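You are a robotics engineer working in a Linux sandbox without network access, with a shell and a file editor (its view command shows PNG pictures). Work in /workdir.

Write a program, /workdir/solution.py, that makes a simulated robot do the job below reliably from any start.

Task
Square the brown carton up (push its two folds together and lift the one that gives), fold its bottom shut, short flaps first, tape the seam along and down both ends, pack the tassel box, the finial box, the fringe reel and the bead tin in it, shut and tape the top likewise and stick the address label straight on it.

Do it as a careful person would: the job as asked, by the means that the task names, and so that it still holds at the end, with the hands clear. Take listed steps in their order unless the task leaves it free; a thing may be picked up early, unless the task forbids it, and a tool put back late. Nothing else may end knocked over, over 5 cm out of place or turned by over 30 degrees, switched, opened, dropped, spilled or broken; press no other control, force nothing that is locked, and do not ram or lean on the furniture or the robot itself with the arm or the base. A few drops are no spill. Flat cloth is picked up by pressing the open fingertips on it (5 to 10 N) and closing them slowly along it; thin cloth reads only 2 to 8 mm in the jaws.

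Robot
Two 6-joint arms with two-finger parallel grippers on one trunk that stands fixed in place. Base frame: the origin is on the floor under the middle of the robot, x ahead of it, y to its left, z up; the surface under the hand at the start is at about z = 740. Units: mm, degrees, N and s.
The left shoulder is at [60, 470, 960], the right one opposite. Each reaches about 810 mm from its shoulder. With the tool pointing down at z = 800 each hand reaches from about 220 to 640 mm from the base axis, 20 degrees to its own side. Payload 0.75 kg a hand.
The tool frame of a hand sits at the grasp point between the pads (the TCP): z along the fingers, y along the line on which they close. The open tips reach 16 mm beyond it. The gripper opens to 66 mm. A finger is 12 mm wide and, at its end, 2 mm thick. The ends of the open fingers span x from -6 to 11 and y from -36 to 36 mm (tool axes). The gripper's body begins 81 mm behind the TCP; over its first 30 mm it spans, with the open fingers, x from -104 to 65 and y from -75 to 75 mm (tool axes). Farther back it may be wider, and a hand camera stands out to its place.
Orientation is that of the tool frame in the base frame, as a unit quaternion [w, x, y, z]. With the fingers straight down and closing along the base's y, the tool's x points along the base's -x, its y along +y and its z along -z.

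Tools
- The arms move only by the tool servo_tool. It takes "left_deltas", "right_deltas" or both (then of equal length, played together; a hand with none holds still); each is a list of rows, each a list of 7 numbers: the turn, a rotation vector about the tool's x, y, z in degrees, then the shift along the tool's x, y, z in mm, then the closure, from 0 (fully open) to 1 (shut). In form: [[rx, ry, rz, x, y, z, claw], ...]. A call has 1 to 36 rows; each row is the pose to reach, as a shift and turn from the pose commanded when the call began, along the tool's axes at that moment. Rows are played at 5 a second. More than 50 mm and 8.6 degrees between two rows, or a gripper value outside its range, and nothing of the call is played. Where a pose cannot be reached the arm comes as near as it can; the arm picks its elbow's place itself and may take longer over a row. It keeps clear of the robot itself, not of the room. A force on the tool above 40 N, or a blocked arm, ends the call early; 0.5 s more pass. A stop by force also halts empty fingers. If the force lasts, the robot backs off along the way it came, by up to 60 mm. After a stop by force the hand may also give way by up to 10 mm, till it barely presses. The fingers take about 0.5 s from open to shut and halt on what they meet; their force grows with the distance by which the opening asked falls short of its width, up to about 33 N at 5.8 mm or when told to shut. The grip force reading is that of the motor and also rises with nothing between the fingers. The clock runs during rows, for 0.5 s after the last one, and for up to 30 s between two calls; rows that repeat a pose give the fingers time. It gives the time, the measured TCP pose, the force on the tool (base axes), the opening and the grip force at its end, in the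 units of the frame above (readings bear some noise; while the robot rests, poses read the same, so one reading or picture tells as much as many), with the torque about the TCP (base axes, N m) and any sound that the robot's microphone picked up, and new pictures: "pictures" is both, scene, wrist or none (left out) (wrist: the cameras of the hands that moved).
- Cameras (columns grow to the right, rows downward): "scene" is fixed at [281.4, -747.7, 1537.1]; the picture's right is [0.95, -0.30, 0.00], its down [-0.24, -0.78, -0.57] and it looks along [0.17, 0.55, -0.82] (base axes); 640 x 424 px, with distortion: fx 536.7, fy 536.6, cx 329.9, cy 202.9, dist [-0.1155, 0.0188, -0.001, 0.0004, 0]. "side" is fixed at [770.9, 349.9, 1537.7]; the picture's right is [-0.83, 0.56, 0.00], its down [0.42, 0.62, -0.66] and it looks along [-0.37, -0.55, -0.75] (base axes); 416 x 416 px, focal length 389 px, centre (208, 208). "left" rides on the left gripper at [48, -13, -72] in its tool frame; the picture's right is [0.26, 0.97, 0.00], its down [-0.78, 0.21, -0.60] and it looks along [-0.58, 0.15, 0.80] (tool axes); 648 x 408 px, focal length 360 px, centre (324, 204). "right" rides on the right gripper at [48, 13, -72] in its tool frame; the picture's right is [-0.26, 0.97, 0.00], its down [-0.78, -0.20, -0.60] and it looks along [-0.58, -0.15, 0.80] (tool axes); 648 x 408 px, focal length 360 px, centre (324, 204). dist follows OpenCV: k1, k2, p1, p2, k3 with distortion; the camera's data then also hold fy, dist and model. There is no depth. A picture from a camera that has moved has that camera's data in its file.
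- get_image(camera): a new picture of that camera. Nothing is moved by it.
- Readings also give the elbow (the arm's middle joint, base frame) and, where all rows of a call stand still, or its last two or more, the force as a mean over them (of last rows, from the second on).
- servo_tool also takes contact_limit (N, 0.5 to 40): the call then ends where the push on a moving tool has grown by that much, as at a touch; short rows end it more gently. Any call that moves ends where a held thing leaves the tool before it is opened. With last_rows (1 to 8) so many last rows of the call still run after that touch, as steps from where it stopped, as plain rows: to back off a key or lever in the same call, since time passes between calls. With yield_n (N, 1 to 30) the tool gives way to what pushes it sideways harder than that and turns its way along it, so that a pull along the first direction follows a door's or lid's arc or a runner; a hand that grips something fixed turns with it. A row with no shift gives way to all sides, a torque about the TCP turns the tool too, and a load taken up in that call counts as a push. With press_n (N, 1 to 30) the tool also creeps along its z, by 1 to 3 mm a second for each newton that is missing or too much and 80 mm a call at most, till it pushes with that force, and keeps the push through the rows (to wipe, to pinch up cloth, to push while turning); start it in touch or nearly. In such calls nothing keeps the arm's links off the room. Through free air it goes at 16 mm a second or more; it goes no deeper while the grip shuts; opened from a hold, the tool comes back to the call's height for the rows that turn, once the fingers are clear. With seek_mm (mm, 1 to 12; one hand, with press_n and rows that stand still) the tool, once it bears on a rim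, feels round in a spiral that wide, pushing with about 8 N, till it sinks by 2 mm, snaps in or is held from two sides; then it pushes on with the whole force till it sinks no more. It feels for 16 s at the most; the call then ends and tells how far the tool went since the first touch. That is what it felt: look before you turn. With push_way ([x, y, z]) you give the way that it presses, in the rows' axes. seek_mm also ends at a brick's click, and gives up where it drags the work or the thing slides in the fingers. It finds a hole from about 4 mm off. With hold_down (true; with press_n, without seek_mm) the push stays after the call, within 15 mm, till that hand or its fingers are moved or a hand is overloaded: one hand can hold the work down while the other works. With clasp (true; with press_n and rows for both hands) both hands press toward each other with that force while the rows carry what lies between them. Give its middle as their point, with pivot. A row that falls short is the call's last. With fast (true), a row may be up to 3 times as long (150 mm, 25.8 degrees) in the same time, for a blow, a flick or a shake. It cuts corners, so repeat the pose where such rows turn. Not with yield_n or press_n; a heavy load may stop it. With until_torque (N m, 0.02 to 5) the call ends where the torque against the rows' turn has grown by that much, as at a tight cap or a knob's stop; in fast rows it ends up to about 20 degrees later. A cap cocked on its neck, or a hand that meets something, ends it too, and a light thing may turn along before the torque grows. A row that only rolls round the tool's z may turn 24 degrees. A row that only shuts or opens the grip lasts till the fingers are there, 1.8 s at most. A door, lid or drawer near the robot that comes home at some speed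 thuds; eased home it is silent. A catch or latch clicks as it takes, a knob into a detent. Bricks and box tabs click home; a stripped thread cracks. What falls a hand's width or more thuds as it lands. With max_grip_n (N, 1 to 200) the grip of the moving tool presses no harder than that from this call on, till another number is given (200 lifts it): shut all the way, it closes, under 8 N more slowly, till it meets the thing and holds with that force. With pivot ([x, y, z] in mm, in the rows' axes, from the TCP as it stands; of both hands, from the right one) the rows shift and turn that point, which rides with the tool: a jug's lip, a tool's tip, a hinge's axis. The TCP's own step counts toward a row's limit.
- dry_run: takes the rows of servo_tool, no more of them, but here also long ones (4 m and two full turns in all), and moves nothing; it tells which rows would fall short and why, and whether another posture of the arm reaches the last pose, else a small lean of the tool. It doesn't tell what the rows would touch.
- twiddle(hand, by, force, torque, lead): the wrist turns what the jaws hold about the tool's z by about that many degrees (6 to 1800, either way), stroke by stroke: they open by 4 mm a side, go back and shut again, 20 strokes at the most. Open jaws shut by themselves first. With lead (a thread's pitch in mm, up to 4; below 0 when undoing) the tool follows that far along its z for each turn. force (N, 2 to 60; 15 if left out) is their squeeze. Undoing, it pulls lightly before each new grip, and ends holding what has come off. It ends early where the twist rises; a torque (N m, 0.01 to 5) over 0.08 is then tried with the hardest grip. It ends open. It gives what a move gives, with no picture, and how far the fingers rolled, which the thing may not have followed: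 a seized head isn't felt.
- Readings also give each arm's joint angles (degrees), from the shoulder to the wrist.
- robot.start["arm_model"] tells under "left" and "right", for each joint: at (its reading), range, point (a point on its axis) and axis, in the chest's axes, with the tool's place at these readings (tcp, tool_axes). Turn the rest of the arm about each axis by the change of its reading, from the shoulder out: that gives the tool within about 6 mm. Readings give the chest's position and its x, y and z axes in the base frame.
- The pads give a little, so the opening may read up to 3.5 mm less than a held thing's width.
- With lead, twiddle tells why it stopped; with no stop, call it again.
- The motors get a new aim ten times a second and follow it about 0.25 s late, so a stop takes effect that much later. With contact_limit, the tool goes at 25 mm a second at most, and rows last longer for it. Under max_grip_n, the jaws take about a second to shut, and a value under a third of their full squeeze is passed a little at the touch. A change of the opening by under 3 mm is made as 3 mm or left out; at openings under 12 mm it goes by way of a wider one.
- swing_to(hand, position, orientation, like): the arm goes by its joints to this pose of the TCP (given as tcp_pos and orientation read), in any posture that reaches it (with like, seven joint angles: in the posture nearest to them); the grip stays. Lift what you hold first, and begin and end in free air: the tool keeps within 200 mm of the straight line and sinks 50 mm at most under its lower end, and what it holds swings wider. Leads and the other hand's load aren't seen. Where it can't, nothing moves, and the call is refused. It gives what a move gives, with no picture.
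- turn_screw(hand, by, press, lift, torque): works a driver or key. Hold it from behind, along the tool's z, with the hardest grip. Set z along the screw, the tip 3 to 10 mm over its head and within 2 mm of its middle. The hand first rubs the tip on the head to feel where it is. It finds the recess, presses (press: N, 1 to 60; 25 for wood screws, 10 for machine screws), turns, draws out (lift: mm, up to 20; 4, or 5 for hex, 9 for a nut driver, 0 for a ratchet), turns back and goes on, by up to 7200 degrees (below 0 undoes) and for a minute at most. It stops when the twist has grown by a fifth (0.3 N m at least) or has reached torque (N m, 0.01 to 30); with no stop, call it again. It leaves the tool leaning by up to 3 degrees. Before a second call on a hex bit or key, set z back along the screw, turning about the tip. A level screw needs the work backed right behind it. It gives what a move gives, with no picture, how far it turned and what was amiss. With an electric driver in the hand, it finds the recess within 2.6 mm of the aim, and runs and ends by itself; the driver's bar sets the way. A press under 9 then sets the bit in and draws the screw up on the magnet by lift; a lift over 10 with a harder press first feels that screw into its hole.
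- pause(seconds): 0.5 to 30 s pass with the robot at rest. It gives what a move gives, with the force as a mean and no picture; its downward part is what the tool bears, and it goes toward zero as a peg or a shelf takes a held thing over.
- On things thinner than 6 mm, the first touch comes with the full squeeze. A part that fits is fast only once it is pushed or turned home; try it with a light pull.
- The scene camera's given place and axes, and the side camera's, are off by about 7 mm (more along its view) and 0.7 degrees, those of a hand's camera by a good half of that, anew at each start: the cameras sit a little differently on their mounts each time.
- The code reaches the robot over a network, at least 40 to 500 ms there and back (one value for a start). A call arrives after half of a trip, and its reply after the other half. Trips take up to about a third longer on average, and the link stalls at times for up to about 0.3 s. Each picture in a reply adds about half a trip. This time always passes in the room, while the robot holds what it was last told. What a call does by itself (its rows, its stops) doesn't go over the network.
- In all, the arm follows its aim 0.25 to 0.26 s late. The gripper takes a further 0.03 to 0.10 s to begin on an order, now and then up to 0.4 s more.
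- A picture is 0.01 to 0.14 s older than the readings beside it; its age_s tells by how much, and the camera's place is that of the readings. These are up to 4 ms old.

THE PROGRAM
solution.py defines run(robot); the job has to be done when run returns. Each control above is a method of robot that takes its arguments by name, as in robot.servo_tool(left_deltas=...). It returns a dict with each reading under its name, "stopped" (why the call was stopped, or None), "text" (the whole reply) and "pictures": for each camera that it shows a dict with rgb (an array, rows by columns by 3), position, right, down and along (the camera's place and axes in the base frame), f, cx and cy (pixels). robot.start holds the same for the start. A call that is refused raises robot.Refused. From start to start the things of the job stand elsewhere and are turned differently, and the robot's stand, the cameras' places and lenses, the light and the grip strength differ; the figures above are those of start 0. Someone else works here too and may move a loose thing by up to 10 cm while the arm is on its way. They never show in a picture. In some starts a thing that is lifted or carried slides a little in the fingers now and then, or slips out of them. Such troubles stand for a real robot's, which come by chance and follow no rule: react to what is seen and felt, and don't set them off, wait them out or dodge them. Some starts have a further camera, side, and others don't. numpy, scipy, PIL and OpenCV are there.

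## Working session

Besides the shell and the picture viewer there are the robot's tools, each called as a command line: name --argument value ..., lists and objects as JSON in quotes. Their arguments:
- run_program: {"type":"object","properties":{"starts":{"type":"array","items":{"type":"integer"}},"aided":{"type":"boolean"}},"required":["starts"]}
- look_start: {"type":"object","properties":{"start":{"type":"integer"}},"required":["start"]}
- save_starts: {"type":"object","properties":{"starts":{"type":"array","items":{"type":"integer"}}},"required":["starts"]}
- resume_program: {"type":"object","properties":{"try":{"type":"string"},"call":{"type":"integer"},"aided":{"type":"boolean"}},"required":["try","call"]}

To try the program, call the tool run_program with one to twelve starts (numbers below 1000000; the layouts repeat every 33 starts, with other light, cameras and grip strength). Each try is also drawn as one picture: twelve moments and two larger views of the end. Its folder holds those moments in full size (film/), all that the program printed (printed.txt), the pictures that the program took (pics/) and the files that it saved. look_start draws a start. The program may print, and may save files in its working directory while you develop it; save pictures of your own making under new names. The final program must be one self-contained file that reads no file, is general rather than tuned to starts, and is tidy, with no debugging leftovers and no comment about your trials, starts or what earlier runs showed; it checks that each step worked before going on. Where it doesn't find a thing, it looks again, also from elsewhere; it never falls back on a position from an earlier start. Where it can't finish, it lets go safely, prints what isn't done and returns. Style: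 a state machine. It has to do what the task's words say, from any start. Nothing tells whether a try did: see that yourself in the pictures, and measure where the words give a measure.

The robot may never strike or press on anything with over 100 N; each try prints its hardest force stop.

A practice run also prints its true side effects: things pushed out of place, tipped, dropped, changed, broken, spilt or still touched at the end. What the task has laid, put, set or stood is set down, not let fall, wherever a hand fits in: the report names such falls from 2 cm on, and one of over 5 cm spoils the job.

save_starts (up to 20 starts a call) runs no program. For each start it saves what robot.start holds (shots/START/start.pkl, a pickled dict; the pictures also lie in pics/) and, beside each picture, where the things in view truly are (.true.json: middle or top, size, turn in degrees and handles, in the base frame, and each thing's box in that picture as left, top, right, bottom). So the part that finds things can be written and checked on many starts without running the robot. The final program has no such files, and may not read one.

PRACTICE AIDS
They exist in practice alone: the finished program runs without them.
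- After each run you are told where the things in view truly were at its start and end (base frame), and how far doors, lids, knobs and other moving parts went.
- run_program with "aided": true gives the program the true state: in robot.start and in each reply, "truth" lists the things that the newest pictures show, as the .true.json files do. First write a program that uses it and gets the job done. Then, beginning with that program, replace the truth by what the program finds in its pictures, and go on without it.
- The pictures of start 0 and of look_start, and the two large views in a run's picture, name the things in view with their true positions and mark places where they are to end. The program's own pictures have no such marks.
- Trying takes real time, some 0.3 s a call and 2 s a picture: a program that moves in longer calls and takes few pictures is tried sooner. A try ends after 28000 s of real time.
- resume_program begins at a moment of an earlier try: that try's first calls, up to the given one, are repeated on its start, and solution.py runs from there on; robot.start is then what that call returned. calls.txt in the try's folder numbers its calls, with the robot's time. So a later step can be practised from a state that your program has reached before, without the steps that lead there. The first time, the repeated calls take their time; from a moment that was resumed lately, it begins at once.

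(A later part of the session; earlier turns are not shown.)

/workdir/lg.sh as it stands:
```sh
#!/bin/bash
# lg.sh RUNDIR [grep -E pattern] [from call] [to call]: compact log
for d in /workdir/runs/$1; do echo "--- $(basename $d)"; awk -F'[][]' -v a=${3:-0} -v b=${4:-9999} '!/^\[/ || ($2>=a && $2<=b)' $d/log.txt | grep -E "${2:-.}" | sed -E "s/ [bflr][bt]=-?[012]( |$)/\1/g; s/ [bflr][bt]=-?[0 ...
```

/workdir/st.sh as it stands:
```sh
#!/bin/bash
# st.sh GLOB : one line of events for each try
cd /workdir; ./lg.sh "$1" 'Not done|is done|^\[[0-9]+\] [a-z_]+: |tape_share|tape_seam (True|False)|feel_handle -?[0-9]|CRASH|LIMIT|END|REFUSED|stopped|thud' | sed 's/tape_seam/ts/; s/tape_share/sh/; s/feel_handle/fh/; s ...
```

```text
truly, at the start (base frame, mm): brown carton middle [362.0, -247.0, 742.0], turned -94.0 degrees; tassel box middle [318.0, 35.0, 755.0], turned -85.0 degrees; brown carton inside top [318.0, -245.0, 828.0], turned -94.0 degrees; finial box middle [367.0, 208.0, 757.0], turned 102.0 degrees; fringe reel middle [466.0, -31.0, 759.0], turned -88.0 degrees; bead tin middle [419.0, 108.0, 757.0], turned 124.0 degrees; address label middle [574.0, 25.0, 815.0], turned -71.0 degrees; brown carton back top flap middle [445.0, -423.0, 752.0], turned to 0.0 degrees (shut 90.0, open 0.0); brown carton front top flap middle [456.0, -253.0, 742.0], turned to 0.0 degrees (shut 90.0, open 0.0); brown carton back wall middle [352.0, -417.0, 752.0], turned to 178.0 degrees (shut 90.0, open 0.0); brown carton left top flap middle [454.0, -218.0, 749.0], turned to 0.0 degrees (shut 90.0, open 0.0); brown carton left wall middle [365.0, -212.0, 749.0], turned to 2.0 degrees (shut 90.0, open 0.0); brown carton right top flap middle [439.0, -458.0, 745.0], turned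 to -0.0 degrees (shut 90.0, open 0.0); brown carton right wall middle [349.0, -452.0, 745.0], turned to 2.0 degrees (shut 90.0, open 0.0); brown carton back bottom flap middle [258.0, -411.0, 752.0], turned to 0.0 degrees (shut 90.0, open 0.0); brown carton front bottom flap middle [269.0, -241.0, 742.0], turned to 0.0 degrees (shut 90.0, open 0.0)
truly, at the end (base frame, mm): brown carton middle [452.0, -147.0, 792.0], turned -50.0 degrees; tassel box middle [417.0, -182.0, 762.0], turned -52.0 degrees; brown carton inside top [386.0, -203.0, 748.0], turned -50.0 degrees; fringe reel middle [426.0, -175.0, 796.0], turned -94.0 degrees; bead tin middle [357.0, -226.0, 797.0], turned 119.0 degrees; address label middle [411.0, -169.0, 845.0], turned -140.0 degrees; brown carton right top flap middle [437.0, -261.0, 839.0], turned to 90.0 degrees (shut 90.0, open 0.0); brown carton back top flap middle [351.0, -229.0, 843.0], turned to 90.3 degrees (shut 90.0, open 0.0); brown carton right wall middle [464.0, -295.0, 792.0], turned to 91.0 degrees (shut 90.0, open 0.0); brown carton back wall middle [318.0, -257.0, 792.0], turned to 89.0 degrees (shut 90.0, open 0.0); brown carton front top flap middle [419.0, -175.0, 843.0], turned to 90.3 degrees (shut 90.0, open 0.0); red tape gun middle [552.0, -633.0, 769.0], turned -10.0 degrees; brown carton left top flap middle [333.0, -143.0, 838.0], turned to 91.4 degrees (shut 90.0, open 0.0); brown carton back bottom flap middle [351.0, -229.0, 742.0], turned to 90.0 degrees (shut 90.0, open 0.0)
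truly, parts that move: brown carton back top flap turns from 90 (shut) to 0 (open) degrees: 0 at the start, -4.4 to 90.4 on the way, 90.3 at the end; brown carton front top flap turns from 90 (shut) to 0 (open) degrees: 0 at the start, -0.1 to 90.3 on the way, 90.3 at the end; brown carton back wall turns from 90 (shut) to 0 (open) degrees: 178 at the start, 45 to 178 on the way, 89 at the end; brown carton left top flap turns from 90 (shut) to 0 (open) degrees: 0 at the start, 0 to 167.7 on the way, 91.4 at the end; brown carton left wall turns from 90 (shut) to 0 (open) degrees: 2 at the start, 2 to 135 on the way, 91 at the end; brown carton right top flap turns from 90 (shut) to 0 (open) degrees: -0 at the start, -0 to 158.6 on the way, 90 at the end; brown carton right wall turns from 90 (shut) to 0 (open) degrees: 2 at the start, 2 to 135 on the way, 91 at the end; brown carton back bottom flap turns from 90 (shut) to 0 (open) degrees: 0 at the start, 0 to 90.3 on the way, 90 at the end

start 78: the program ran to its end; ended at 946 s after 412 calls; force stops 0; side effects: none; picture: runs/081_start78/film.png
truly, at the start (base frame, mm): brown carton middle [435.0, -215.0, 742.0], turned -90.0 degrees; tassel box middle [320.0, -10.0, 755.0], turned -2.0 degrees; brown carton inside top [390.0, -215.0, 828.0], turned -90.0 degrees; finial box middle [325.0, 75.0, 757.0], turned 3.0 degrees; fringe reel middle [303.0, 159.0, 759.0], turned -68.0 degrees; bead tin middle [405.0, 177.0, 757.0], turned 175.0 degrees; address label middle [540.0, 30.0, 815.0], turned -90.0 degrees; brown carton left bottom flap middle [345.0, -180.0, 749.0], turned to 0.0 degrees (shut 90.0, open 0.0); brown carton front bottom flap middle [341.0, -215.0, 742.0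], turned to 0.0 degrees (shut 90.0, open 0.0); brown carton left wall middle [435.0, -180.0, 749.0], turned to 2.0 degrees (shut 90.0, open 0.0); brown carton back bottom flap middle [341.0, -385.0, 752.0], turned to 0.0 degrees (shut 90.0, open 0.0); brown carton back wall middle [435.0, -385.0, 752.0], turned to 178.0 degrees (shut 90.0, open 0.0); brown carton right bottom flap middle [345.0, -420.0, 745.0], turned to -0.0 degrees (shut 90.0, open 0.0); brown carton left top flap middle [525.0, -180.0, 749.0], turned to 0.0 degrees (shut 90.0, open 0.0); brown carton front top flap middle [529.0, -215.0, 742.0], turned to 0.0 degrees (shut 90.0, open 0.0); brown carton right wall middle [435.0, -420.0, 745.0], turned to 2.0 degrees (shut 90.0, open 0.0)
truly, at the end (base frame, mm): brown carton middle [448.0, -95.0, 792.0], turned -43.0 degrees; tassel box middle [418.0, -131.0, 762.0], turned -50.0 degrees; brown carton inside top [388.0, -158.0, 748.0], turned -43.0 degrees; finial box middle [361.0, -186.0, 763.0], turned -44.0 degrees; fringe reel middle [423.0, -124.0, 796.0], turned -66.0 degrees; bead tin middle [360.0, -183.0, 797.0], turned 179.0 degrees; address label middle [407.0, -121.0, 845.0], turned -133.0 degrees; brown carton right top flap middle [445.0, -211.0, 839.0], turned to 90.0 degrees (shut 90.0, open 0.0); brown carton back top flap middle [356.0, -188.0, 843.0], turned to 90.2 degrees (shut 90.0, open 0.0); brown carton back wall middle [326.0, -219.0, 792.0], turned to 88.8 degrees (shut 90.0, open 0.0); brown carton right wall middle [476.0, -241.0, 792.0], turned to 91.2 degrees (shut 90.0, open 0.0); red tape gun middle [467.0, -637.0, 769.0], turned 4.0 degrees; brown carton front top flap middle [418.0, -127.0, 843.0], turned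 to 90.3 degrees (shut 90.0, open 0.0); brown carton right bottom flap middle [445.0, -211.0, 745.0], turned to 89.7 degrees (shut 90.0, open 0.0); brown carton left top flap middle [329.0, -104.0, 838.0], turned to 91.0 degrees (shut 90.0, open 0.0); brown carton back bottom flap middle [356.0, -188.0, 742.0], turned to 90.0 degrees (shut 90.0, open 0.0)
truly, parts that move: brown carton left bottom flap turns from 90 (shut) to 0 (open) degrees: 0 at the start, 0 to 167.6 on the way, 89.7 at the end; brown carton front bottom flap turns from 90 (shut) to 0 (open) degrees: 0 at the start, 0 to 90.3 on the way, 90 at the end; brown carton left wall turns from 90 (shut) to 0 (open) degrees: 2 at the start, 2 to 135 on the way, 91.2 at the end; brown carton back bottom flap turns from 90 (shut) to 0 (open) degrees: 0 at the start, 0 to 90.3 on the way, 90 at the end; brown carton back wall turns from 90 (shut) to 0 (open) degrees: 178 at the start, 45 to 178 on the way, 88.8 at the end; brown carton right bottom flap turns from 90 (shut) to 0 (open) degrees: -0 at the start, -0 to 159 on the way, 89.7 at the end; brown carton left top flap turns from 90 (shut) to 0 (open) degrees: 0 at the start, 0 to 167.4 on the way, 91 at the end; brown carton front top flap turns from 90 (shut) to 0 (open) degrees: 0 at the start, -0.2 to 90.3 on the way, 90.3 at the end

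start 79: the program ran to its end; ended at 994 s after 441 calls; force stops 0; side effects: none; picture: runs/081_start79/film.png
truly, at the start (base frame, mm): brown carton middle [443.0, -169.0, 742.0], turned -89.0 degrees; tassel box middle [393.0, 243.0, 755.0], turned -72.0 degrees; brown carton inside top [398.0, -169.0, 828.0], turned -89.0 degrees; finial box middle [361.0, 32.0, 757.0], turned -76.0 degrees; fringe reel middle [445.0, 4.0, 759.0], turned -127.0 degrees; bead tin middle [447.0, 101.0, 757.0], turned -93.0 degrees; address label middle [576.0, 50.0, 815.0], turned -71.0 degrees; brown carton front bottom flap middle [349.0, -170.0, 742.0], turned to 0.0 degrees (shut 90.0, open 0.0); brown carton left bottom flap middle [352.0, -135.0, 749.0], turned to 0.0 degrees (shut 90.0, open 0.0); brown carton back bottom flap middle [351.0, -340.0, 752.0], turned to 0.0 degrees (shut 90.0, open 0.0); brown carton left wall middle [442.0, -134.0, 749.0], turned to 2.0 degrees (shut 90.0, open 0.0); brown carton back wall middle [444.0, -339.0, 752.0], turned to 178.0 degrees (shut 90.0, open 0.0); brown carton right bottom flap middle [355.0, -375.0, 745.0], turned to -0.0 degrees (shut 90.0, open 0.0); brown carton right wall middle [445.0, -374.0, 745.0], turned to 2.0 degrees (shut 90.0, open 0.0); brown carton left top flap middle [532.0, -133.0, 749.0], turned to 0.0 degrees (shut 90.0, open 0.0); brown carton front top flap middle [536.0, -168.0, 742.0], turned to 0.0 degrees (shut 90.0, open 0.0)
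truly, at the end (base frame, mm): brown carton middle [447.0, -141.0, 792.0], turned -49.0 degrees; tassel box middle [410.0, -171.0, 762.0], turned -55.0 degrees; brown carton inside top [381.0, -198.0, 748.0], turned -49.0 degrees; finial box middle [353.0, -222.0, 763.0], turned -49.0 degrees; fringe reel middle [413.0, -166.0, 796.0], turned -127.0 degrees; bead tin middle [349.0, -219.0, 797.0], turned -94.0 degrees; address label middle [405.0, -160.0, 845.0], turned -139.0 degrees; brown carton right top flap middle [432.0, -256.0, 839.0], turned to 90.0 degrees (shut 90.0, open 0.0); brown carton back top flap middle [345.0, -224.0, 843.0], turned to 90.2 degrees (shut 90.0, open 0.0); brown carton right wall middle [459.0, -289.0, 792.0], turned to 91.1 degrees (shut 90.0, open 0.0); brown carton back wall middle [313.0, -252.0, 792.0], turned to 88.9 degrees (shut 90.0, open 0.0); red tape gun middle [532.0, -610.0, 769.0], turned 23.0 degrees; brown carton front top flap middle [414.0, -170.0, 843.0], turned to 90.3 degrees (shut 90.0, open 0.0); brown carton left top flap middle [328.0, -138.0, 839.0], turned to 90.9 degrees (shut 90.0, open 0.0); brown carton back bottom flap middle [345.0, -224.0, 742.0], turned to 90.0 degrees (shut 90.0, open 0.0)
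truly, parts that move: brown carton front bottom flap turns from 90 (shut) to 0 (open) degrees: 0 at the start, 0 to 90.3 on the way, 90 at the end; brown carton left bottom flap turns from 90 (shut) to 0 (open) degrees: 0 at the start, 0 to 167.6 on the way, 89.7 at the end; brown carton back bottom flap turns from 90 (shut) to 0 (open) degrees: 0 at the start, 0 to 90.3 on the way, 90 at the end; brown carton left wall turns from 90 (shut) to 0 (open) degrees: 2 at the start, 2 to 135 on the way, 91.1 at the end; brown carton back wall turns from 90 (shut) to 0 (open) degrees: 178 at the start, 45 to 178 on the way, 88.9 at the end; brown carton right bottom flap turns from 90 (shut) to 0 (open) degrees: -0 at the start, -0 to 159 on the way, 89.7 at the end; brown carton right wall turns from 90 (shut) to 0 (open) degrees: 2 at the start, 2 to 135 on the way, 91.1 at the end; brown carton left top flap turns from 90 (shut) to 0 (open) degrees: 0 at the start, 0 to 167.1 on the way, 90.9 at the end
```

```bash
cd /workdir; ./st.sh '081_*' | head -80
```

```text
081_start49;139 fh -2.11;159 ts True;172 sh 1.0;188 sh 1.0;188 sh 0.03;292 fh -1.82;312 ts False;324 sh 0.93;344 fh -1.55;364 ts True;376 sh 1.0;400 The job is done.;406 END t=975;
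081_start66;154 fh 0.54;174 ts False;187 sh 0.89;206 fh -0.29;226 ts True;239 sh 1.0;255 sh 1.0;255 sh 0.10;362 fh -0.40;382 ts True;394 sh 1.0;418 The job is done.;424 END t=1041;
081_start67;150 fh -3.53;170 ts False;183 sh 0.93;203 fh -3.29;223 ts True;236 sh 1.0;252 sh 1.0;252 sh 0.17;359 fh -3.31;379 ts True;391 sh 1.0;411 The job is done.;417 END t=1012;
081_start69;134 fh -0.48;154 ts True;167 sh 1.0;183 sh 1.0;183 sh 0.0;183 sh 0.10;285 fh 0.30;305 ts True;317 sh 1.0;341 The job is done.;347 END t=926;
081_start71;163 fh -2.89;183 ts True;196 sh 1.0;212 sh 1.0;212 sh 0.20;252 pack: the finial box is nowhere to be seen;359 fh -3.29;379 ts True;391 sh 1.0;415 The job is done.;421 END t=1060;
081_start72;123 fh 0.96;143 ts True;155 sh 1.0;171 sh 1.0;171 sh 0.03;272 fh 1.29;292 ts True;304 sh 1.0;328 The job is done.;334 END t=826;
081_start75;165 fh -3.08;185 ts True;198 sh 1.0;214 sh 1.0;214 sh 0.10;317 fh -3.24;337 ts True;349 sh 1.0;384 The job is done.;390 END t=989;
081_start76;156 fh 1.30;176 ts True;189 sh 1.0;205 sh 1.0;205 sh 0.24;309 fh 1.12;329 ts True;341 sh 1.0;365 The job is done.;371 END t=974;
081_start77;133 fh -1.95;137 ! take_gun stopped in row 7 right hand: the held thing left the tool; ;137 tape: the right hand has lost what it held;159 fh -2.25;209 fh -2.33;229 ts False;242 sh 0.89;262 fh -1.87;282 ts False;295 sh 1.0;315 fh -1.66;335 ts True;349 sh 1.0;365 sh 1.0;365 sh 0.10;468 fh -2.51;488 ts True;501 sh 1.0;537 The job is done.;543 END t=1257;
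081_start78;30 ! put stopped in row 1 left hand: the held thing left the tool; ;30 make_room: the left hand has lost what it held;145 tape: the long flaps are not shut;194 fh -1.39;214 ts True;227 sh 1.0;243 sh 1.0;243 sh 0.13;350 fh -1.82;370 ts True;382 sh 1.0;406 The job is done.;412 END t=946;
081_start79;135 fh -1.10;155 ts True;168 sh 1.0;184 sh 1.0;184 sh 0.20;207 ! pick stopped in row 3 left hand: the held thing left the tool; ;207 pack: the left hand has lost what it held;297 fh -1.15;301 ! take_gun stopped in row 6 right hand: the held thing left the tool; ;301 tape: the right hand has lost what it held;323 fh -0.41;370 fh -0.97;390 ts True;402 sh 1.0;435 The job is done.;441 END t=994;
081_start89;136 fh -4.19;156 ts True;169 sh 1.0;185 sh 1.0;185 sh 0.03;284 fh -4.53;304 ts True;316 sh 1.0;340 The job is done.;346 END t=877;
```

```bash
cd /workdir; cat src/60_goods.py
```

```text
# ---------------------------------------------------------------- the goods

GENTLE_GRIP, FULL_GRIP = 12, 200
HOLD_DEPTH = 25.0  # how far the fingertips reach down a good's sides
HOLD_LEAN = 15.0
FLOOR = TABLE + 2 * CARD
STOWAGE = {"tassel box": (38, None), "finial box": (-37, None),  # mm across the carton, and what it stands on
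           "fringe reel": (46, "tassel box"), "bead tin": (-38, "finial box")}
STOW_TILT = 18.0


def good_way(name, place, above=0.0, gap=None, lean=HOLD_LEAN):
    return Way(place @ tip_at((0, 0, GOODS[name][2] - HOLD_DEPTH + above), aim(0, lean)), gap=gap)


class Hold:
    """A good in one hand's fingers, which lean along it."""

    def __init__(self, robot, name, arm, lean):
        self.robot, self.name, self.arm, self.lean = robot, name, arm, lean
        self.tries = 0  # at setting it down

    def way(self, place, above=0.0, gap=None):
        return good_way(self.name, place, above, gap, self.lean)

    def turns(self, place):
        """The good's place, turned in each way in which the hand can take it."""
        length, width, _ = GOODS[self.name]
        return [place @ Pose((0, 0, 0), rot_z(angle)) for angle in range(0, 360, 180 if length > width else 15)]

    def ease(self, place):
        """Over 0 if the joints have room and the hand is clear of the neighbours."""
        arm = self.arm
        track = max(arm.postures([self.way(place, above).pose for above in (0, 65)]), key=lambda track: track[0][4])
        free = self.robot.clearance(arm, track[0], leave_out=(self.name, "table"))
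        return min(arm.track_room(track) - 5, np.abs(track[:, 4]).min() - 5, free, 15)

    def best_turn(self, place):
        outward = azimuth(place.p - self.arm.shoulder)
        return max(self.turns(place), key=lambda turned: self.ease(turned) - abs(wrap(turned.yaw - outward)) / 30)

    def hover(self, place):
        place = self.best_turn(place)
        self.robot.travel(**{self.arm.name: [self.way(place, 65, OPENING), self.way(place)]})

    def pick(self, place):
        """Takes the good from under the hand and lifts it a little."""
        robot, arm = self.robot, self.arm
        length, width, height = GOODS[self.name]
        place = min(self.turns(place), key=lambda turned: self.way(turned).pose.apart(arm.aimed)[1])
        robot.go(arm, self.way(place, 40), self.way(place), speed=70)
        robot.move({arm.name: Way(gap=0)}, {"rows": 5}, max_grip_n=GENTLE_GRIP)
        if not -11 < arm.gap - width < 4:
            let_go(robot, arm, OPENING)
            raise Trouble(f"the {self.name} is not between the fingers")
        arm.held = arm.gap
        arm.carried = np.array([(x, 0, TIP - HOLD_DEPTH + height / 2, width * 0.6) for x in (-length / 4, length / 4)])
        robot.go(arm, self.way(place, 60), speed=100)

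    def put(self, place):
        """Sets the good down, unless something is felt in the way."""
        robot, arm, place = self.robot, self.arm, self.best_turn(place)
        robot.travel(**{arm.name: [self.way(place, 55), self.way(place)]})
        robot.move({arm.name: self.way(place, 16)}, {"rows": 1}, speed=60)
        free = arm.lag[2] < 9
        if free:
            robot.go(arm, self.way(place, -2), speed=30)
            let_go(robot, arm, OPENING)
        robot.go(arm, self.way(place, 65), speed=100)
        if not free:
            raise Trouble(f"something lies where the {self.name} is to go")

    @property
    def fit_to_stow(self):
        return self.arm is self.robot.left and self.lean == HOLD_LEAN


def hold_for(robot, name, place):
    """The hold that a good is stowed in, or else one that reaches it."""
    holds = [Hold(robot, name, arm, lean) for arm in (robot.left, robot.right) for lean in (HOLD_LEAN, 25, 35)]
    return max(holds, key=lambda hold: min(hold.ease(hold.best_turn(place)), 0))


def let_go(robot, arm, gap):
    arm.empty()
    arm.gap_goal = arm.gap
    robot.move({arm.name: Way(gap=gap)}, {"rows": 3}, max_grip_n=FULL_GRIP)


def stow(robot, name, stance):
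    """Sets the good that is held into the carton.

    A box on either side and a round good on each box leave the short flaps room to be bent down inside.
    The hand is nearly as wide as the carton, so it keeps to the middle and tilts the good to its side.
    """
    def way(above):
        return good_way(name, place.shifted(above * UP), lean=HOLD_LEAN + above * 0.07)

    arm, (across, under) = robot.left, STOWAGE[name]
    floor = Pose((*stance[:2], FLOOR), rot_z(stance[3] + 180))
    level = (GOODS[under][2] if under else 0) + GOODS[name][1] / 2 * cos_sin(STOW_TILT)[1]
    place = floor @ Pose((0, across, level), rot_x(np.copysign(STOW_TILT, across)))
    column = [way(above) for above in np.linspace(215 - level, 12, 5)]
    try:
        robot.travel(left=column)
        robot.go(arm, *column[1:], speed=90)
        robot.go(arm, way(-2), speed=30)
        let_go(robot, arm, arm.gap + 14)
    except Slip:
        if (np.abs(floor.inverse()(arm.pose.p)[:2]) > (80, 55)).any():
            raise
        let_go(robot, arm, 40)
        column = [way for way in column if way.pose.p[2] > arm.pose.p[2] - 5]
    robot.go(arm, *column[::-1], speed=120)
```

```bash
cd /workdir; cat src/20_arms.py; cat mv.py
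```

```text
# ---------------------------------------------------------------- arms

UPPER_ARM = vec(60, 0, 300)
FOREARM = 300.0
HAND_LENGTH = 199.7
TIP = 16.0
OPENING = 66.0
JOINT_LOW = vec(-175, -104, 11.3, -175, -105, -175)
JOINT_HIGH = vec(175, 70, 178, 175, 126, 175)
STRAIGHT = 10.0  # degrees of wrist bend, under which its two rolls cannot be told apart
GIVE = vec(0.67, 0.162, 0.165, 0.9, 0.62, 2.6)  # degrees that a joint yields to one N m
DRAG = vec(0.22, 0.55, 0.40, 0.11, 0.07, 0.27)  # degrees that it trails by its friction
HAND_BALLS = np.array([(0, 0, -180, 42), (0, 0, -140, 42), (-45, 0, -108, 36), (-78, 0, -108, 36), (44, 0, -84, 34),
                       *((0, y, -96, 26) for y in (-58, -20, 20, 58))])  # x, y, z, radius
FINGER_BALLS = np.array([(0, 1, 10, 7), (0, 4, -10, 10), (0, 7, -35, 15), (0, 10, -62, 19)])
MARGIN = 30.0  # kept from everything on the way through free air


class Way:
    """A waypoint of one hand; what is left out stays, except the push, which ends."""

    def __init__(self, pose=None, gap=None, push=(0, 0, 0)):
        self.pose, self.gap, self.push = pose, gap, vec(*push)


def tip_at(point, axes):
    """The TCP pose that has the fingertips at a point."""
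    return Pose(vec(*point) - TIP * axes[:, 2], axes)


def finely(poses):
    """A path of poses, in steps short enough to follow the wrist by."""
    steps = poses[:1]
    for start, end in zip(poses, poses[1:]):
        count = int(np.max(np.divide(start.apart(end), (40, 8)))) + 1
        steps += [start.blend(end, (i + 1) / count) for i in range(count)]
    return steps


class Arm:
    """One arm: its kinematics, the errors of its readings and what it was last told."""

    def __init__(self, name):
        self.name = name
        self.side = 1 if name == "right" else -1
        self.shoulder = vec(60, -470 * self.side, 960)
        self.errors = np.zeros(15)  # joint zeros, base shift, camera shift, camera turn
        self.read = self.sent = self.goal = None
        self.astray = False  # the servo has fallen short, so that `sent` is not quite what it holds to
        self.gap = self.gap_goal = OPENING
        self.force = np.zeros(3)
        self.push = np.zeros(3)
        self.trail = np.zeros(6)
        self.empty()

    def empty(self):
        self.held = 0.0  # the width of what the fingers hold
        self.load = (0.0, np.zeros(3))  # weight in N and its place in the tool's axes
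        self.point = vec(0, 0, TIP)  # where the hand, or what it holds, pushes
        self.carried = np.zeros((0, 4))  # balls round what it holds

    def chain(self, q):
        """Joint axes, points on them and the TCP pose of the ideal arm."""
        s = self.side
        base = rot_z(s * q[0])
        elbow = self.shoulder + base @ rot_y(q[1]) @ UPPER_ARM
        fore = base @ rot_y(q[1] + q[2])
        wrist = elbow + FOREARM * fore[:, 2]
        rolled = fore @ rot_z(s * q[3])
        tool = rolled @ rot_y(q[4]) @ rot_z(s * q[5])
        axes = np.array([s * UP, base[:, 1], base[:, 1], s * fore[:, 2], rolled[:, 1], s * tool[:, 2]])
        points = np.array([self.shoulder, self.shoulder, elbow, wrist, wrist, wrist])
        return axes, points, Pose(wrist + HAND_LENGTH * tool[:, 2], tool)

    def forward(self, q):
        return self.chain(q)[2]

    def inverse(self, pose, near=None):
        """Joint angles of the ideal arm; beyond its reach, those of the stretched arm."""
        s = self.side
        w = pose.p - HAND_LENGTH * pose.R[:, 2] - self.shoulder
        upper = np.linalg.norm(UPPER_ARM)
        kink = np.degrees(np.arctan2(UPPER_ARM[0], UPPER_ARM[2]))
        c = (w @ w - upper ** 2 - FOREARM ** 2) / (2 * upper * FOREARM)
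        bend = np.arccos(np.clip(c, -1, 1))
        lift = np.arctan2(np.hypot(w[0], w[1]), w[2])
        lift -= np.arctan2(FOREARM * np.sin(bend), upper + FOREARM * np.cos(bend))
        yaw, q2, q3 = azimuth(w), np.degrees(lift) - kink, np.degrees(bend) + kink
        m = (rot_z(yaw) @ rot_y(q2 + q3)).T @ pose.R
        q4, q6 = azimuth(m[:, 2]), azimuth((-m[2, 0], m[2, 1]))
        q5 = np.degrees(np.arccos(np.clip(m[2, 2], -1, 1)))
        both = [vec(s * yaw, q2, q3, s * q4, q5, s * q6),
                vec(s * yaw, q2, q3, s * wrap(q4 + 180), -q5, s * wrap(q6 + 180))]
        if near is None:
            return min(both, key=lambda q: abs(q[3]))
        for q in both:
            q[[3, 5]] = near[[3, 5]] + wrap(q[[3, 5]] - near[[3, 5]])
        return min(both, key=lambda q: np.abs(q - near).sum())

    def true_pose(self, q, errors=None):
        errors = self.errors if errors is None else errors
        return self.forward(q + errors[:6]).shifted(errors[6:9])

    def joints_for(self, pose, near=None):
        """The joint readings at which the tool truly has this pose."""
        zeros = self.errors[:6]
        return self.inverse(pose.shifted(-self.errors[6:9]), None if near is None else near + zeros) - zeros

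    def room(self, q):
        """Degrees left to the nearest joint limit; not over 0 if the arm is stretched out."""
        return min((q + self.errors[:6] - JOINT_LOW).min(), (q - JOINT_LOW).min(), (JOINT_HIGH - q).min())

    def postures(self, poses):
        """For each way of holding the wrist, the joint angles along a path of poses."""
        plain = self.joints_for(poses[0])
        flipped = plain * vec(1, 1, 1, 1, -1, 1) + vec(0, 0, 0, 180, 0, 180)
        flipped[[3, 5]] = wrap(flipped[[3, 5]])
        tracks = []
        for q in (plain, flipped):
            track = []
            for pose in poses:
                q = self.joints_for(pose, q)
                track.append(q)
            tracks.append(np.array(track))
        return tracks

    def track_room(self, track):
        """Degrees left to the limits along a track; a wrist that rolls fast counts as a limit."""
        jerk = np.abs(np.diff(track[:, 3], prepend=track[0, 3])).max()
        return min(min(self.room(q) for q in track), 60 - jerk)

    def best_track(self, poses):
        """The roomier posture; of two with room enough, the nearer. With a load the wrist is seldom flipped."""
        def worth(track):
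            flips = track[0, 4] * self.goal[4] < 0
            flipping = flips * (14 if self.held else 1)
            return min(self.track_room(track), 20) - np.abs(track[0] - self.goal).max() / 100 - flipping

        return max(self.postures(poses), key=worth)

    def hover(self, q, height):
        """Joint angles that have the fingertips higher up, with the wrist held as it is."""
        def miss(bends):
            tip = self.true_pose(np.r_[q[0], bends, q[3:]])((0, 0, TIP)) - target
            return [tip[2], tip @ heading(self.side * q[0]) / 2, (bends[1] - q[2]) / 10]

        if height <= 0:
            return q
        target = self.true_pose(q)((0, 0, TIP)) + height * UP
        return np.r_[q[0], least_squares(miss, q[1:3], bounds=((-100, min(25, q[2] - 1)), (90, 180))).x, q[3:]]

    def balls(self, q):
        """Middles and radii of balls that cover the forearm, the hand and what it holds."""
        _, points, tool = self.chain(q + self.errors[:6])
        finger = FINGER_BALLS + vec(0, self.gap_goal / 2, 0, 0)
        hand = np.vstack([HAND_BALLS, finger, finger * vec(1, -1, 1, 1), self.carried])
        middles = np.vstack([np.linspace(points[2], points[3], 7), tool(hand[:, :3])]) + self.errors[6:9]
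        return middles, np.r_[np.full(7, 38), hand[:, 3]]

    @property
    def pose(self):
        return self.true_pose(self.read)

    @property
    def aimed(self):
        return self.true_pose(self.goal)

    @property
    def busy(self):
        return self.held > 0 or self.push.any()

    @property
    def lag(self):
        """How far the point at which the hand pushes lies from where it was sent."""
        return self.pose(self.point) - self.aimed(self.point)

    def command_for(self, q, trail, push):
        """The pose to ask for, so that the soft joints come to q and press with the push."""
        axes, points, tool = self.chain(q)
        shoulder, elbow, wrist = points[1:4]
        loads = [(1, -7.85 * UP, shoulder + 0.65 * (elbow - shoulder)),
                 (2, -3.14 * UP, elbow + 0.35 * (wrist - elbow)),
                 (3, -3.92 * UP, elbow + 0.85 * (wrist - elbow)),
                 (4, -1.08 * UP, wrist + 45 * tool.R[:, 2]),
                 (5, -5.40 * UP, wrist + tool.R @ vec(-12, 0, 105)),
                 (5, -self.load[0] * UP, tool(self.load[1])),
                 (5, -push, tool(self.point))]
        torque = np.zeros(6)
        for last, force, place in loads:
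            torque[:last + 1] += np.sum(np.cross(place - points, force) * axes, axis=1)[:last + 1] / 1000
        return self.forward(q - GIVE * torque + DRAG * trail)


class Robot:
    """Moves the hands along true poses in the base frame."""

    def __init__(self, link):
        self.link = link
        self.heard = []
        self.arms = {name: Arm(name) for name in HANDS}
        self.left, self.right = self.arms["left"], self.arms["right"]
        self.things = {"table": Solid(Pose(TABLE * UP), block((500, 0, -100), (4000, 4000, 200))),
                       "platform": Solid(Pose(TABLE * UP), block((0, 0, 43), (372, 1400, 100))),
                       "leaflet": Solid(Pose((610, -230, TABLE), rot_y(38)), block((100, 0, 150), (200, 500, 300)))}
        self.note(link.start)
        for arm in self.arms.values():
            arm.goal = arm.read

    def other(self, arm):
        return self.right if arm is self.left else self.left

    def note(self, reply):
        for name, arm in self.arms.items():
            if name + "_tcp_pos" in reply:
                arm.read = np.delete(vec(*reply[name + "_joint angles"]), 2)
                arm.gap, arm.force = reply[name + "_finger_gap"], vec(*reply[name + "_ft_force"])
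        for line in reply["text"].splitlines():
            if line.startswith("heard"):
                self.heard += re.findall(r"\w+", line)[1:]
        return reply

    def sounds(self):
        """What has been heard since the last asking."""
        heard, self.heard = self.heard, []
        return heard

    def swing(self, arm, q):
        """Goes by the joints through free air; also settles what the commanded pose is."""
        pose = arm.command_for(q, np.zeros(6), np.zeros(3))
        try:
            reply = self.link.swing_to(hand=arm.name, position=pose.p.tolist(), orientation=to_quaternion(pose.R),
                                       like=np.insert(q, 2, 0).tolist())
        except self.link.Refused as why:
            raise NoSwing(f"the {arm.name} arm cannot swing: {why}")
        self.note(reply)
        arm.sent, arm.goal, arm.trail, arm.push, arm.astray = pose, q, np.zeros(6), np.zeros(3), False
        if reply["stopped"]:
            self.halted()
            raise Trouble(reply["stopped"])

    def halted(self):
        """A stop leaves both hands commanded to stay where they are."""
        for arm in self.arms.values():
            arm.goal, arm.trail, arm.push = arm.read, np.zeros(6), np.zeros(3)
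            arm.sent = arm.command_for(arm.read, arm.trail, arm.push)

    def plan(self, legs, speed, spin):
        """Rows of (joints, gap, push) for each hand that the legs name."""
        arms = [arm for arm in self.arms.values() if any(arm.name in leg for leg in legs)]
        now = {arm.name: (arm.goal, arm.gap_goal, arm.push) for arm in arms}
        rows = []
        for leg in legs:
            count, ends = leg.get("rows", 1), {}
            for arm in arms:
                q, gap, push = now[arm.name]
                way = leg.get(arm.name, Way(push=push))
                start = arm.true_pose(q)
                target = start if way.pose is None else way.pose
                by_joints = not isinstance(target, Pose)
                if by_joints:
                    track = [arm.true_pose(q + t * (target - q)) for t in np.linspace(0, 1, 9)]
                    shift, angle = 8 * np.max([a.apart(b) for a, b in zip(track, track[1:])], axis=0)
                else:
                    shift, angle = start.apart(target)
                count = max(count, 5 * shift / leg.get("speed", speed), 5 * angle / leg.get("spin", spin))
                ends[arm.name] = (start, target, by_joints, gap if way.gap is None else way.gap, way.push)
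            count = int(np.ceil(count - 1e-6))
            begin = dict(now)
            for t in np.arange(1, count + 1) / count:
                for arm in arms:
                    start, target, by_joints, gap, push = ends[arm.name]
                    q0, gap0, push0 = begin[arm.name]
                    if by_joints:
                        q = q0 + t * (target - q0)
                    else:
                        q = arm.joints_for(start.blend(target, t, arm.point), now[arm.name][0])
                    if (q < JOINT_LOW - 4).any() or (q > JOINT_HIGH + 2).any():
                        raise Trouble(f"the {arm.name} arm cannot reach {np.round(arm.true_pose(q).p)}")
                    now[arm.name] = (q, gap0 + t * (gap - gap0), push0 + t * (push - push0))
                rows.append(dict(now))
        return arms, rows

    def commands(self, arms, rows):
        """The poses and gaps to ask for, in steps that one row of the servo can take."""
        steps, before = [], {arm.name: (arm.sent, arm.gap_goal) for arm in arms}
        for row in rows:
            after = {}
            for arm in arms:
                q, gap, push = row[arm.name]
                arm.trail = np.clip(arm.trail + (q - arm.goal) / (0.5 * DRAG), -1, 1)
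                arm.goal, arm.gap_goal, arm.push = q, gap, push
                after[arm.name] = (arm.command_for(q, arm.trail, push), gap)
            shift, angle = np.max([before[name][0].apart(after[name][0]) for name in after], axis=0)
            count = int(max(shift / 48, angle / 8.3)) + 1
            steps += [{name: (before[name][0].blend(pose, (i + 1) / count), gap) for name, (pose, gap) in after.items()}
                      for i in range(count)]
            before = after
        return steps

    def move(self, *legs, speed=200.0, spin=37.0, **options):
        """Plays legs of the form {hand: Way}; a Way holds a pose or joint angles."""
        arms, rows = self.plan(legs, speed, spin)
        steps = self.commands(arms, rows)
        for first in range(0, len(steps), 36):
            deltas = {}
            for arm in arms:
                origin = arm.sent.inverse()
                deltas[arm.name + "_deltas"] = lines = []
                for arm.sent, gap in (step[arm.name] for step in steps[first:first + 36]):
                    delta = origin @ arm.sent
                    lines.append([*rotvec_of(delta.R).tolist(), *delta.p.tolist(),
                                  float(np.clip(1 - gap / OPENING, 0, 1))])
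            try:
                reply = self.note(self.link.servo_tool(**deltas, **options))
            except self.link.Refused as why:
                self.halted()
                raise Trouble(f"a move is refused: {why}")
            if reply["stopped"]:
                self.halted()
                for arm in arms:
                    arm.gap_goal = OPENING * (1 - deltas[arm.name + "_deltas"][-1][-1])
            for arm in arms:
                arm.astray |= f"{arm.name} hand out of reach" in reply["text"]
                if arm.gap < arm.held - 13:
                    arm.empty()
                    raise Slip(f"the {arm.name} hand has lost what it held")
            if reply["stopped"]:
                raise Trouble(reply["stopped"])

    def clearance(self, arm, q, other_q=None, leave_out=()):
        """The least gap from an arm to the things in the room and to the other arm, if its joints are given."""
        middles, radii = arm.balls(q)
        gaps = [solid.distance(middles) for name, solid in self.things.items() if name not in leave_out]
        if other_q is not None:
            theirs, their_radii = self.other(arm).balls(other_q)
            gaps.append((np.linalg.norm(middles[:, None] - theirs, axis=2) - their_radii).min(1))
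        return (np.min(gaps, axis=0) - radii).min()

    def shortfall(self, routes):
        """By how much routes that are played together come too near to anything, except about their ends."""
        tracks = {name: np.vstack([np.linspace(a, b, 8 + 24 * (i == 2))
                                   for i, (a, b) in enumerate(zip(route, route[1:]))])
                  for name, route in routes.items()}
        worst = 0.0
        for name, track in tracks.items():
            arm, other = self.arms[name], HANDS[name == "left"]
            others = tracks.get(other, [self.arms[other].goal] * len(track))
            gaps = vec(*(self.clearance(arm, q, other_q) for q, other_q in zip(track, others)))
            places = np.array([arm.forward(q).p for q in track])
            needed = [np.interp(np.linalg.norm(places - places[end], axis=1), (130, 230),
                                (min(gaps[end] - 5, MARGIN), MARGIN)) for end in (0, -1)]
            worst = max(worst, (np.minimum(*needed) - gaps).max())
        return worst

    def route(self, arm, end):
        """Joint angles on a way up, across and down that is no higher than need be."""
        routes = []
        for level in (TABLE, 830, 900, 980, 1060, 1140, 1220):
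            rise, fall = (level - arm.true_pose(q)((0, 0, TIP))[2] for q in (arm.goal, end))
            route = [arm.goal, arm.hover(arm.goal, rise / 2), arm.hover(arm.goal, rise),
                     arm.hover(end, fall), arm.hover(end, fall / 2), end]
            routes.append((self.shortfall({arm.name: route}), route))
            if routes[-1][0] == 0:
                break
        return min(routes, key=lambda pair: pair[0])[1]

    def travel(self, **paths):
        """Takes each hand through free air to the start of its path, in a posture that suits the whole path."""
        self.reach({name: Way(self.arms[name].best_track(finely([way.pose for way in path]))[0], path[0].gap)
                    for name, path in paths.items()})

    def flip_aside(self, arm, bend):
        """Passes the straight wrist far from everything and with no other joint moving."""
        before, after = (vec(15, -10, 125, 0, np.copysign(STRAIGHT + 2, side), 0) for side in (arm.goal[4], bend))
        self.reach({arm.name: Way(before)}, detour=False)
        self.swing(arm, after)

    def reach(self, leg, detour=True):
        """Goes to joint angles; the servo cannot pass a straight wrist, so that bit is swung."""
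        routes = {name: self.route(self.arms[name], way.pose) for name, way in leg.items()}
        if len(routes) > 1 and self.shortfall(routes) > 5:
            for name in sorted(routes, key=lambda name: self.shortfall({name: routes[name]})):
                self.reach({name: leg[name]}, detour)
            return
        if self.shortfall(routes) > MARGIN - 5:
            raise Trouble(f"no free way for the {' and '.join(routes)} hand")
        legs = [{name: Way(route[i], leg[name].gap if i > 2 else None) for name, route in routes.items()
                 if i == 5 or (route[i] != route[i - 1]).any()} for i in range(1, 6)]
        before, beyond = {}, {}
        for name, (_, _, start, end, _, _) in routes.items():
            if start[4] * end[4] < 0 or min(abs(start[4]), abs(end[4])) < STRAIGHT - 1:
                span = end[4] - start[4] or 1e-3
                first, last = np.clip(sorted((bend - start[4]) / span for bend in (-STRAIGHT, STRAIGHT)), 0, 1)
                beyond[name] = start + last * (end - start)
                before[name] = Way(start + first * (end - start), leg[name].gap)
        if beyond:
            self.move(*filter(None, legs[:2]), {**legs[2], **before})
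            for name, q in beyond.items():
                try:
                    self.swing(self.arms[name], q)
                except NoSwing:
                    if not detour:
                        raise
                    self.flip_aside(self.arms[name], q[4])
                    self.reach(leg, detour=False)
                    return
            legs = legs[2:]
        self.move(*filter(None, legs))
        for arm in (self.arms[name] for name in leg if self.arms[name].astray):
            self.swing(arm, arm.goal)

    def go(self, arm, *ways, **options):
        self.move(*({arm.name: way if isinstance(way, Way) else Way(way)} for way in ways), **options)

    def set_gap(self, arm, gap, rows=3, **options):
        self.move({arm.name: Way(gap=gap, push=arm.push)}, {"rows": rows}, **options)
# mv.py RUNDIR first last [hands]: the recorded moves
import sys,pickle,glob,numpy as np
np.set_printoptions(precision=0,suppress=True,linewidth=200)
def recs(run):
    f=open(f"/workdir/runs/{run}/moves.pkl",'rb'); out=[]
    while True:
        try: out.append(pickle.load(f))
        except EOFError: return out
I=lambda v:' '.join(f'{x:.0f}' for x in v)
if __name__=='__main__':
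    a,b=map(int,sys.argv[2:4]); H=sys.argv[4] if len(sys.argv)>4 else 'lr'
    for r in recs(sys.argv[1]):
        if r[0]=='move' and a<=r[1]<=b:
            print(r[1],r[2][-1][:9] if r[2] else '',*(f"| {h[0]} {I(d['tip'])} lag {I(d['lag'])} F {I(d['F'])} g{d['gap']:.1f}" for h,d in r[4].items() if h[0] in H))
```

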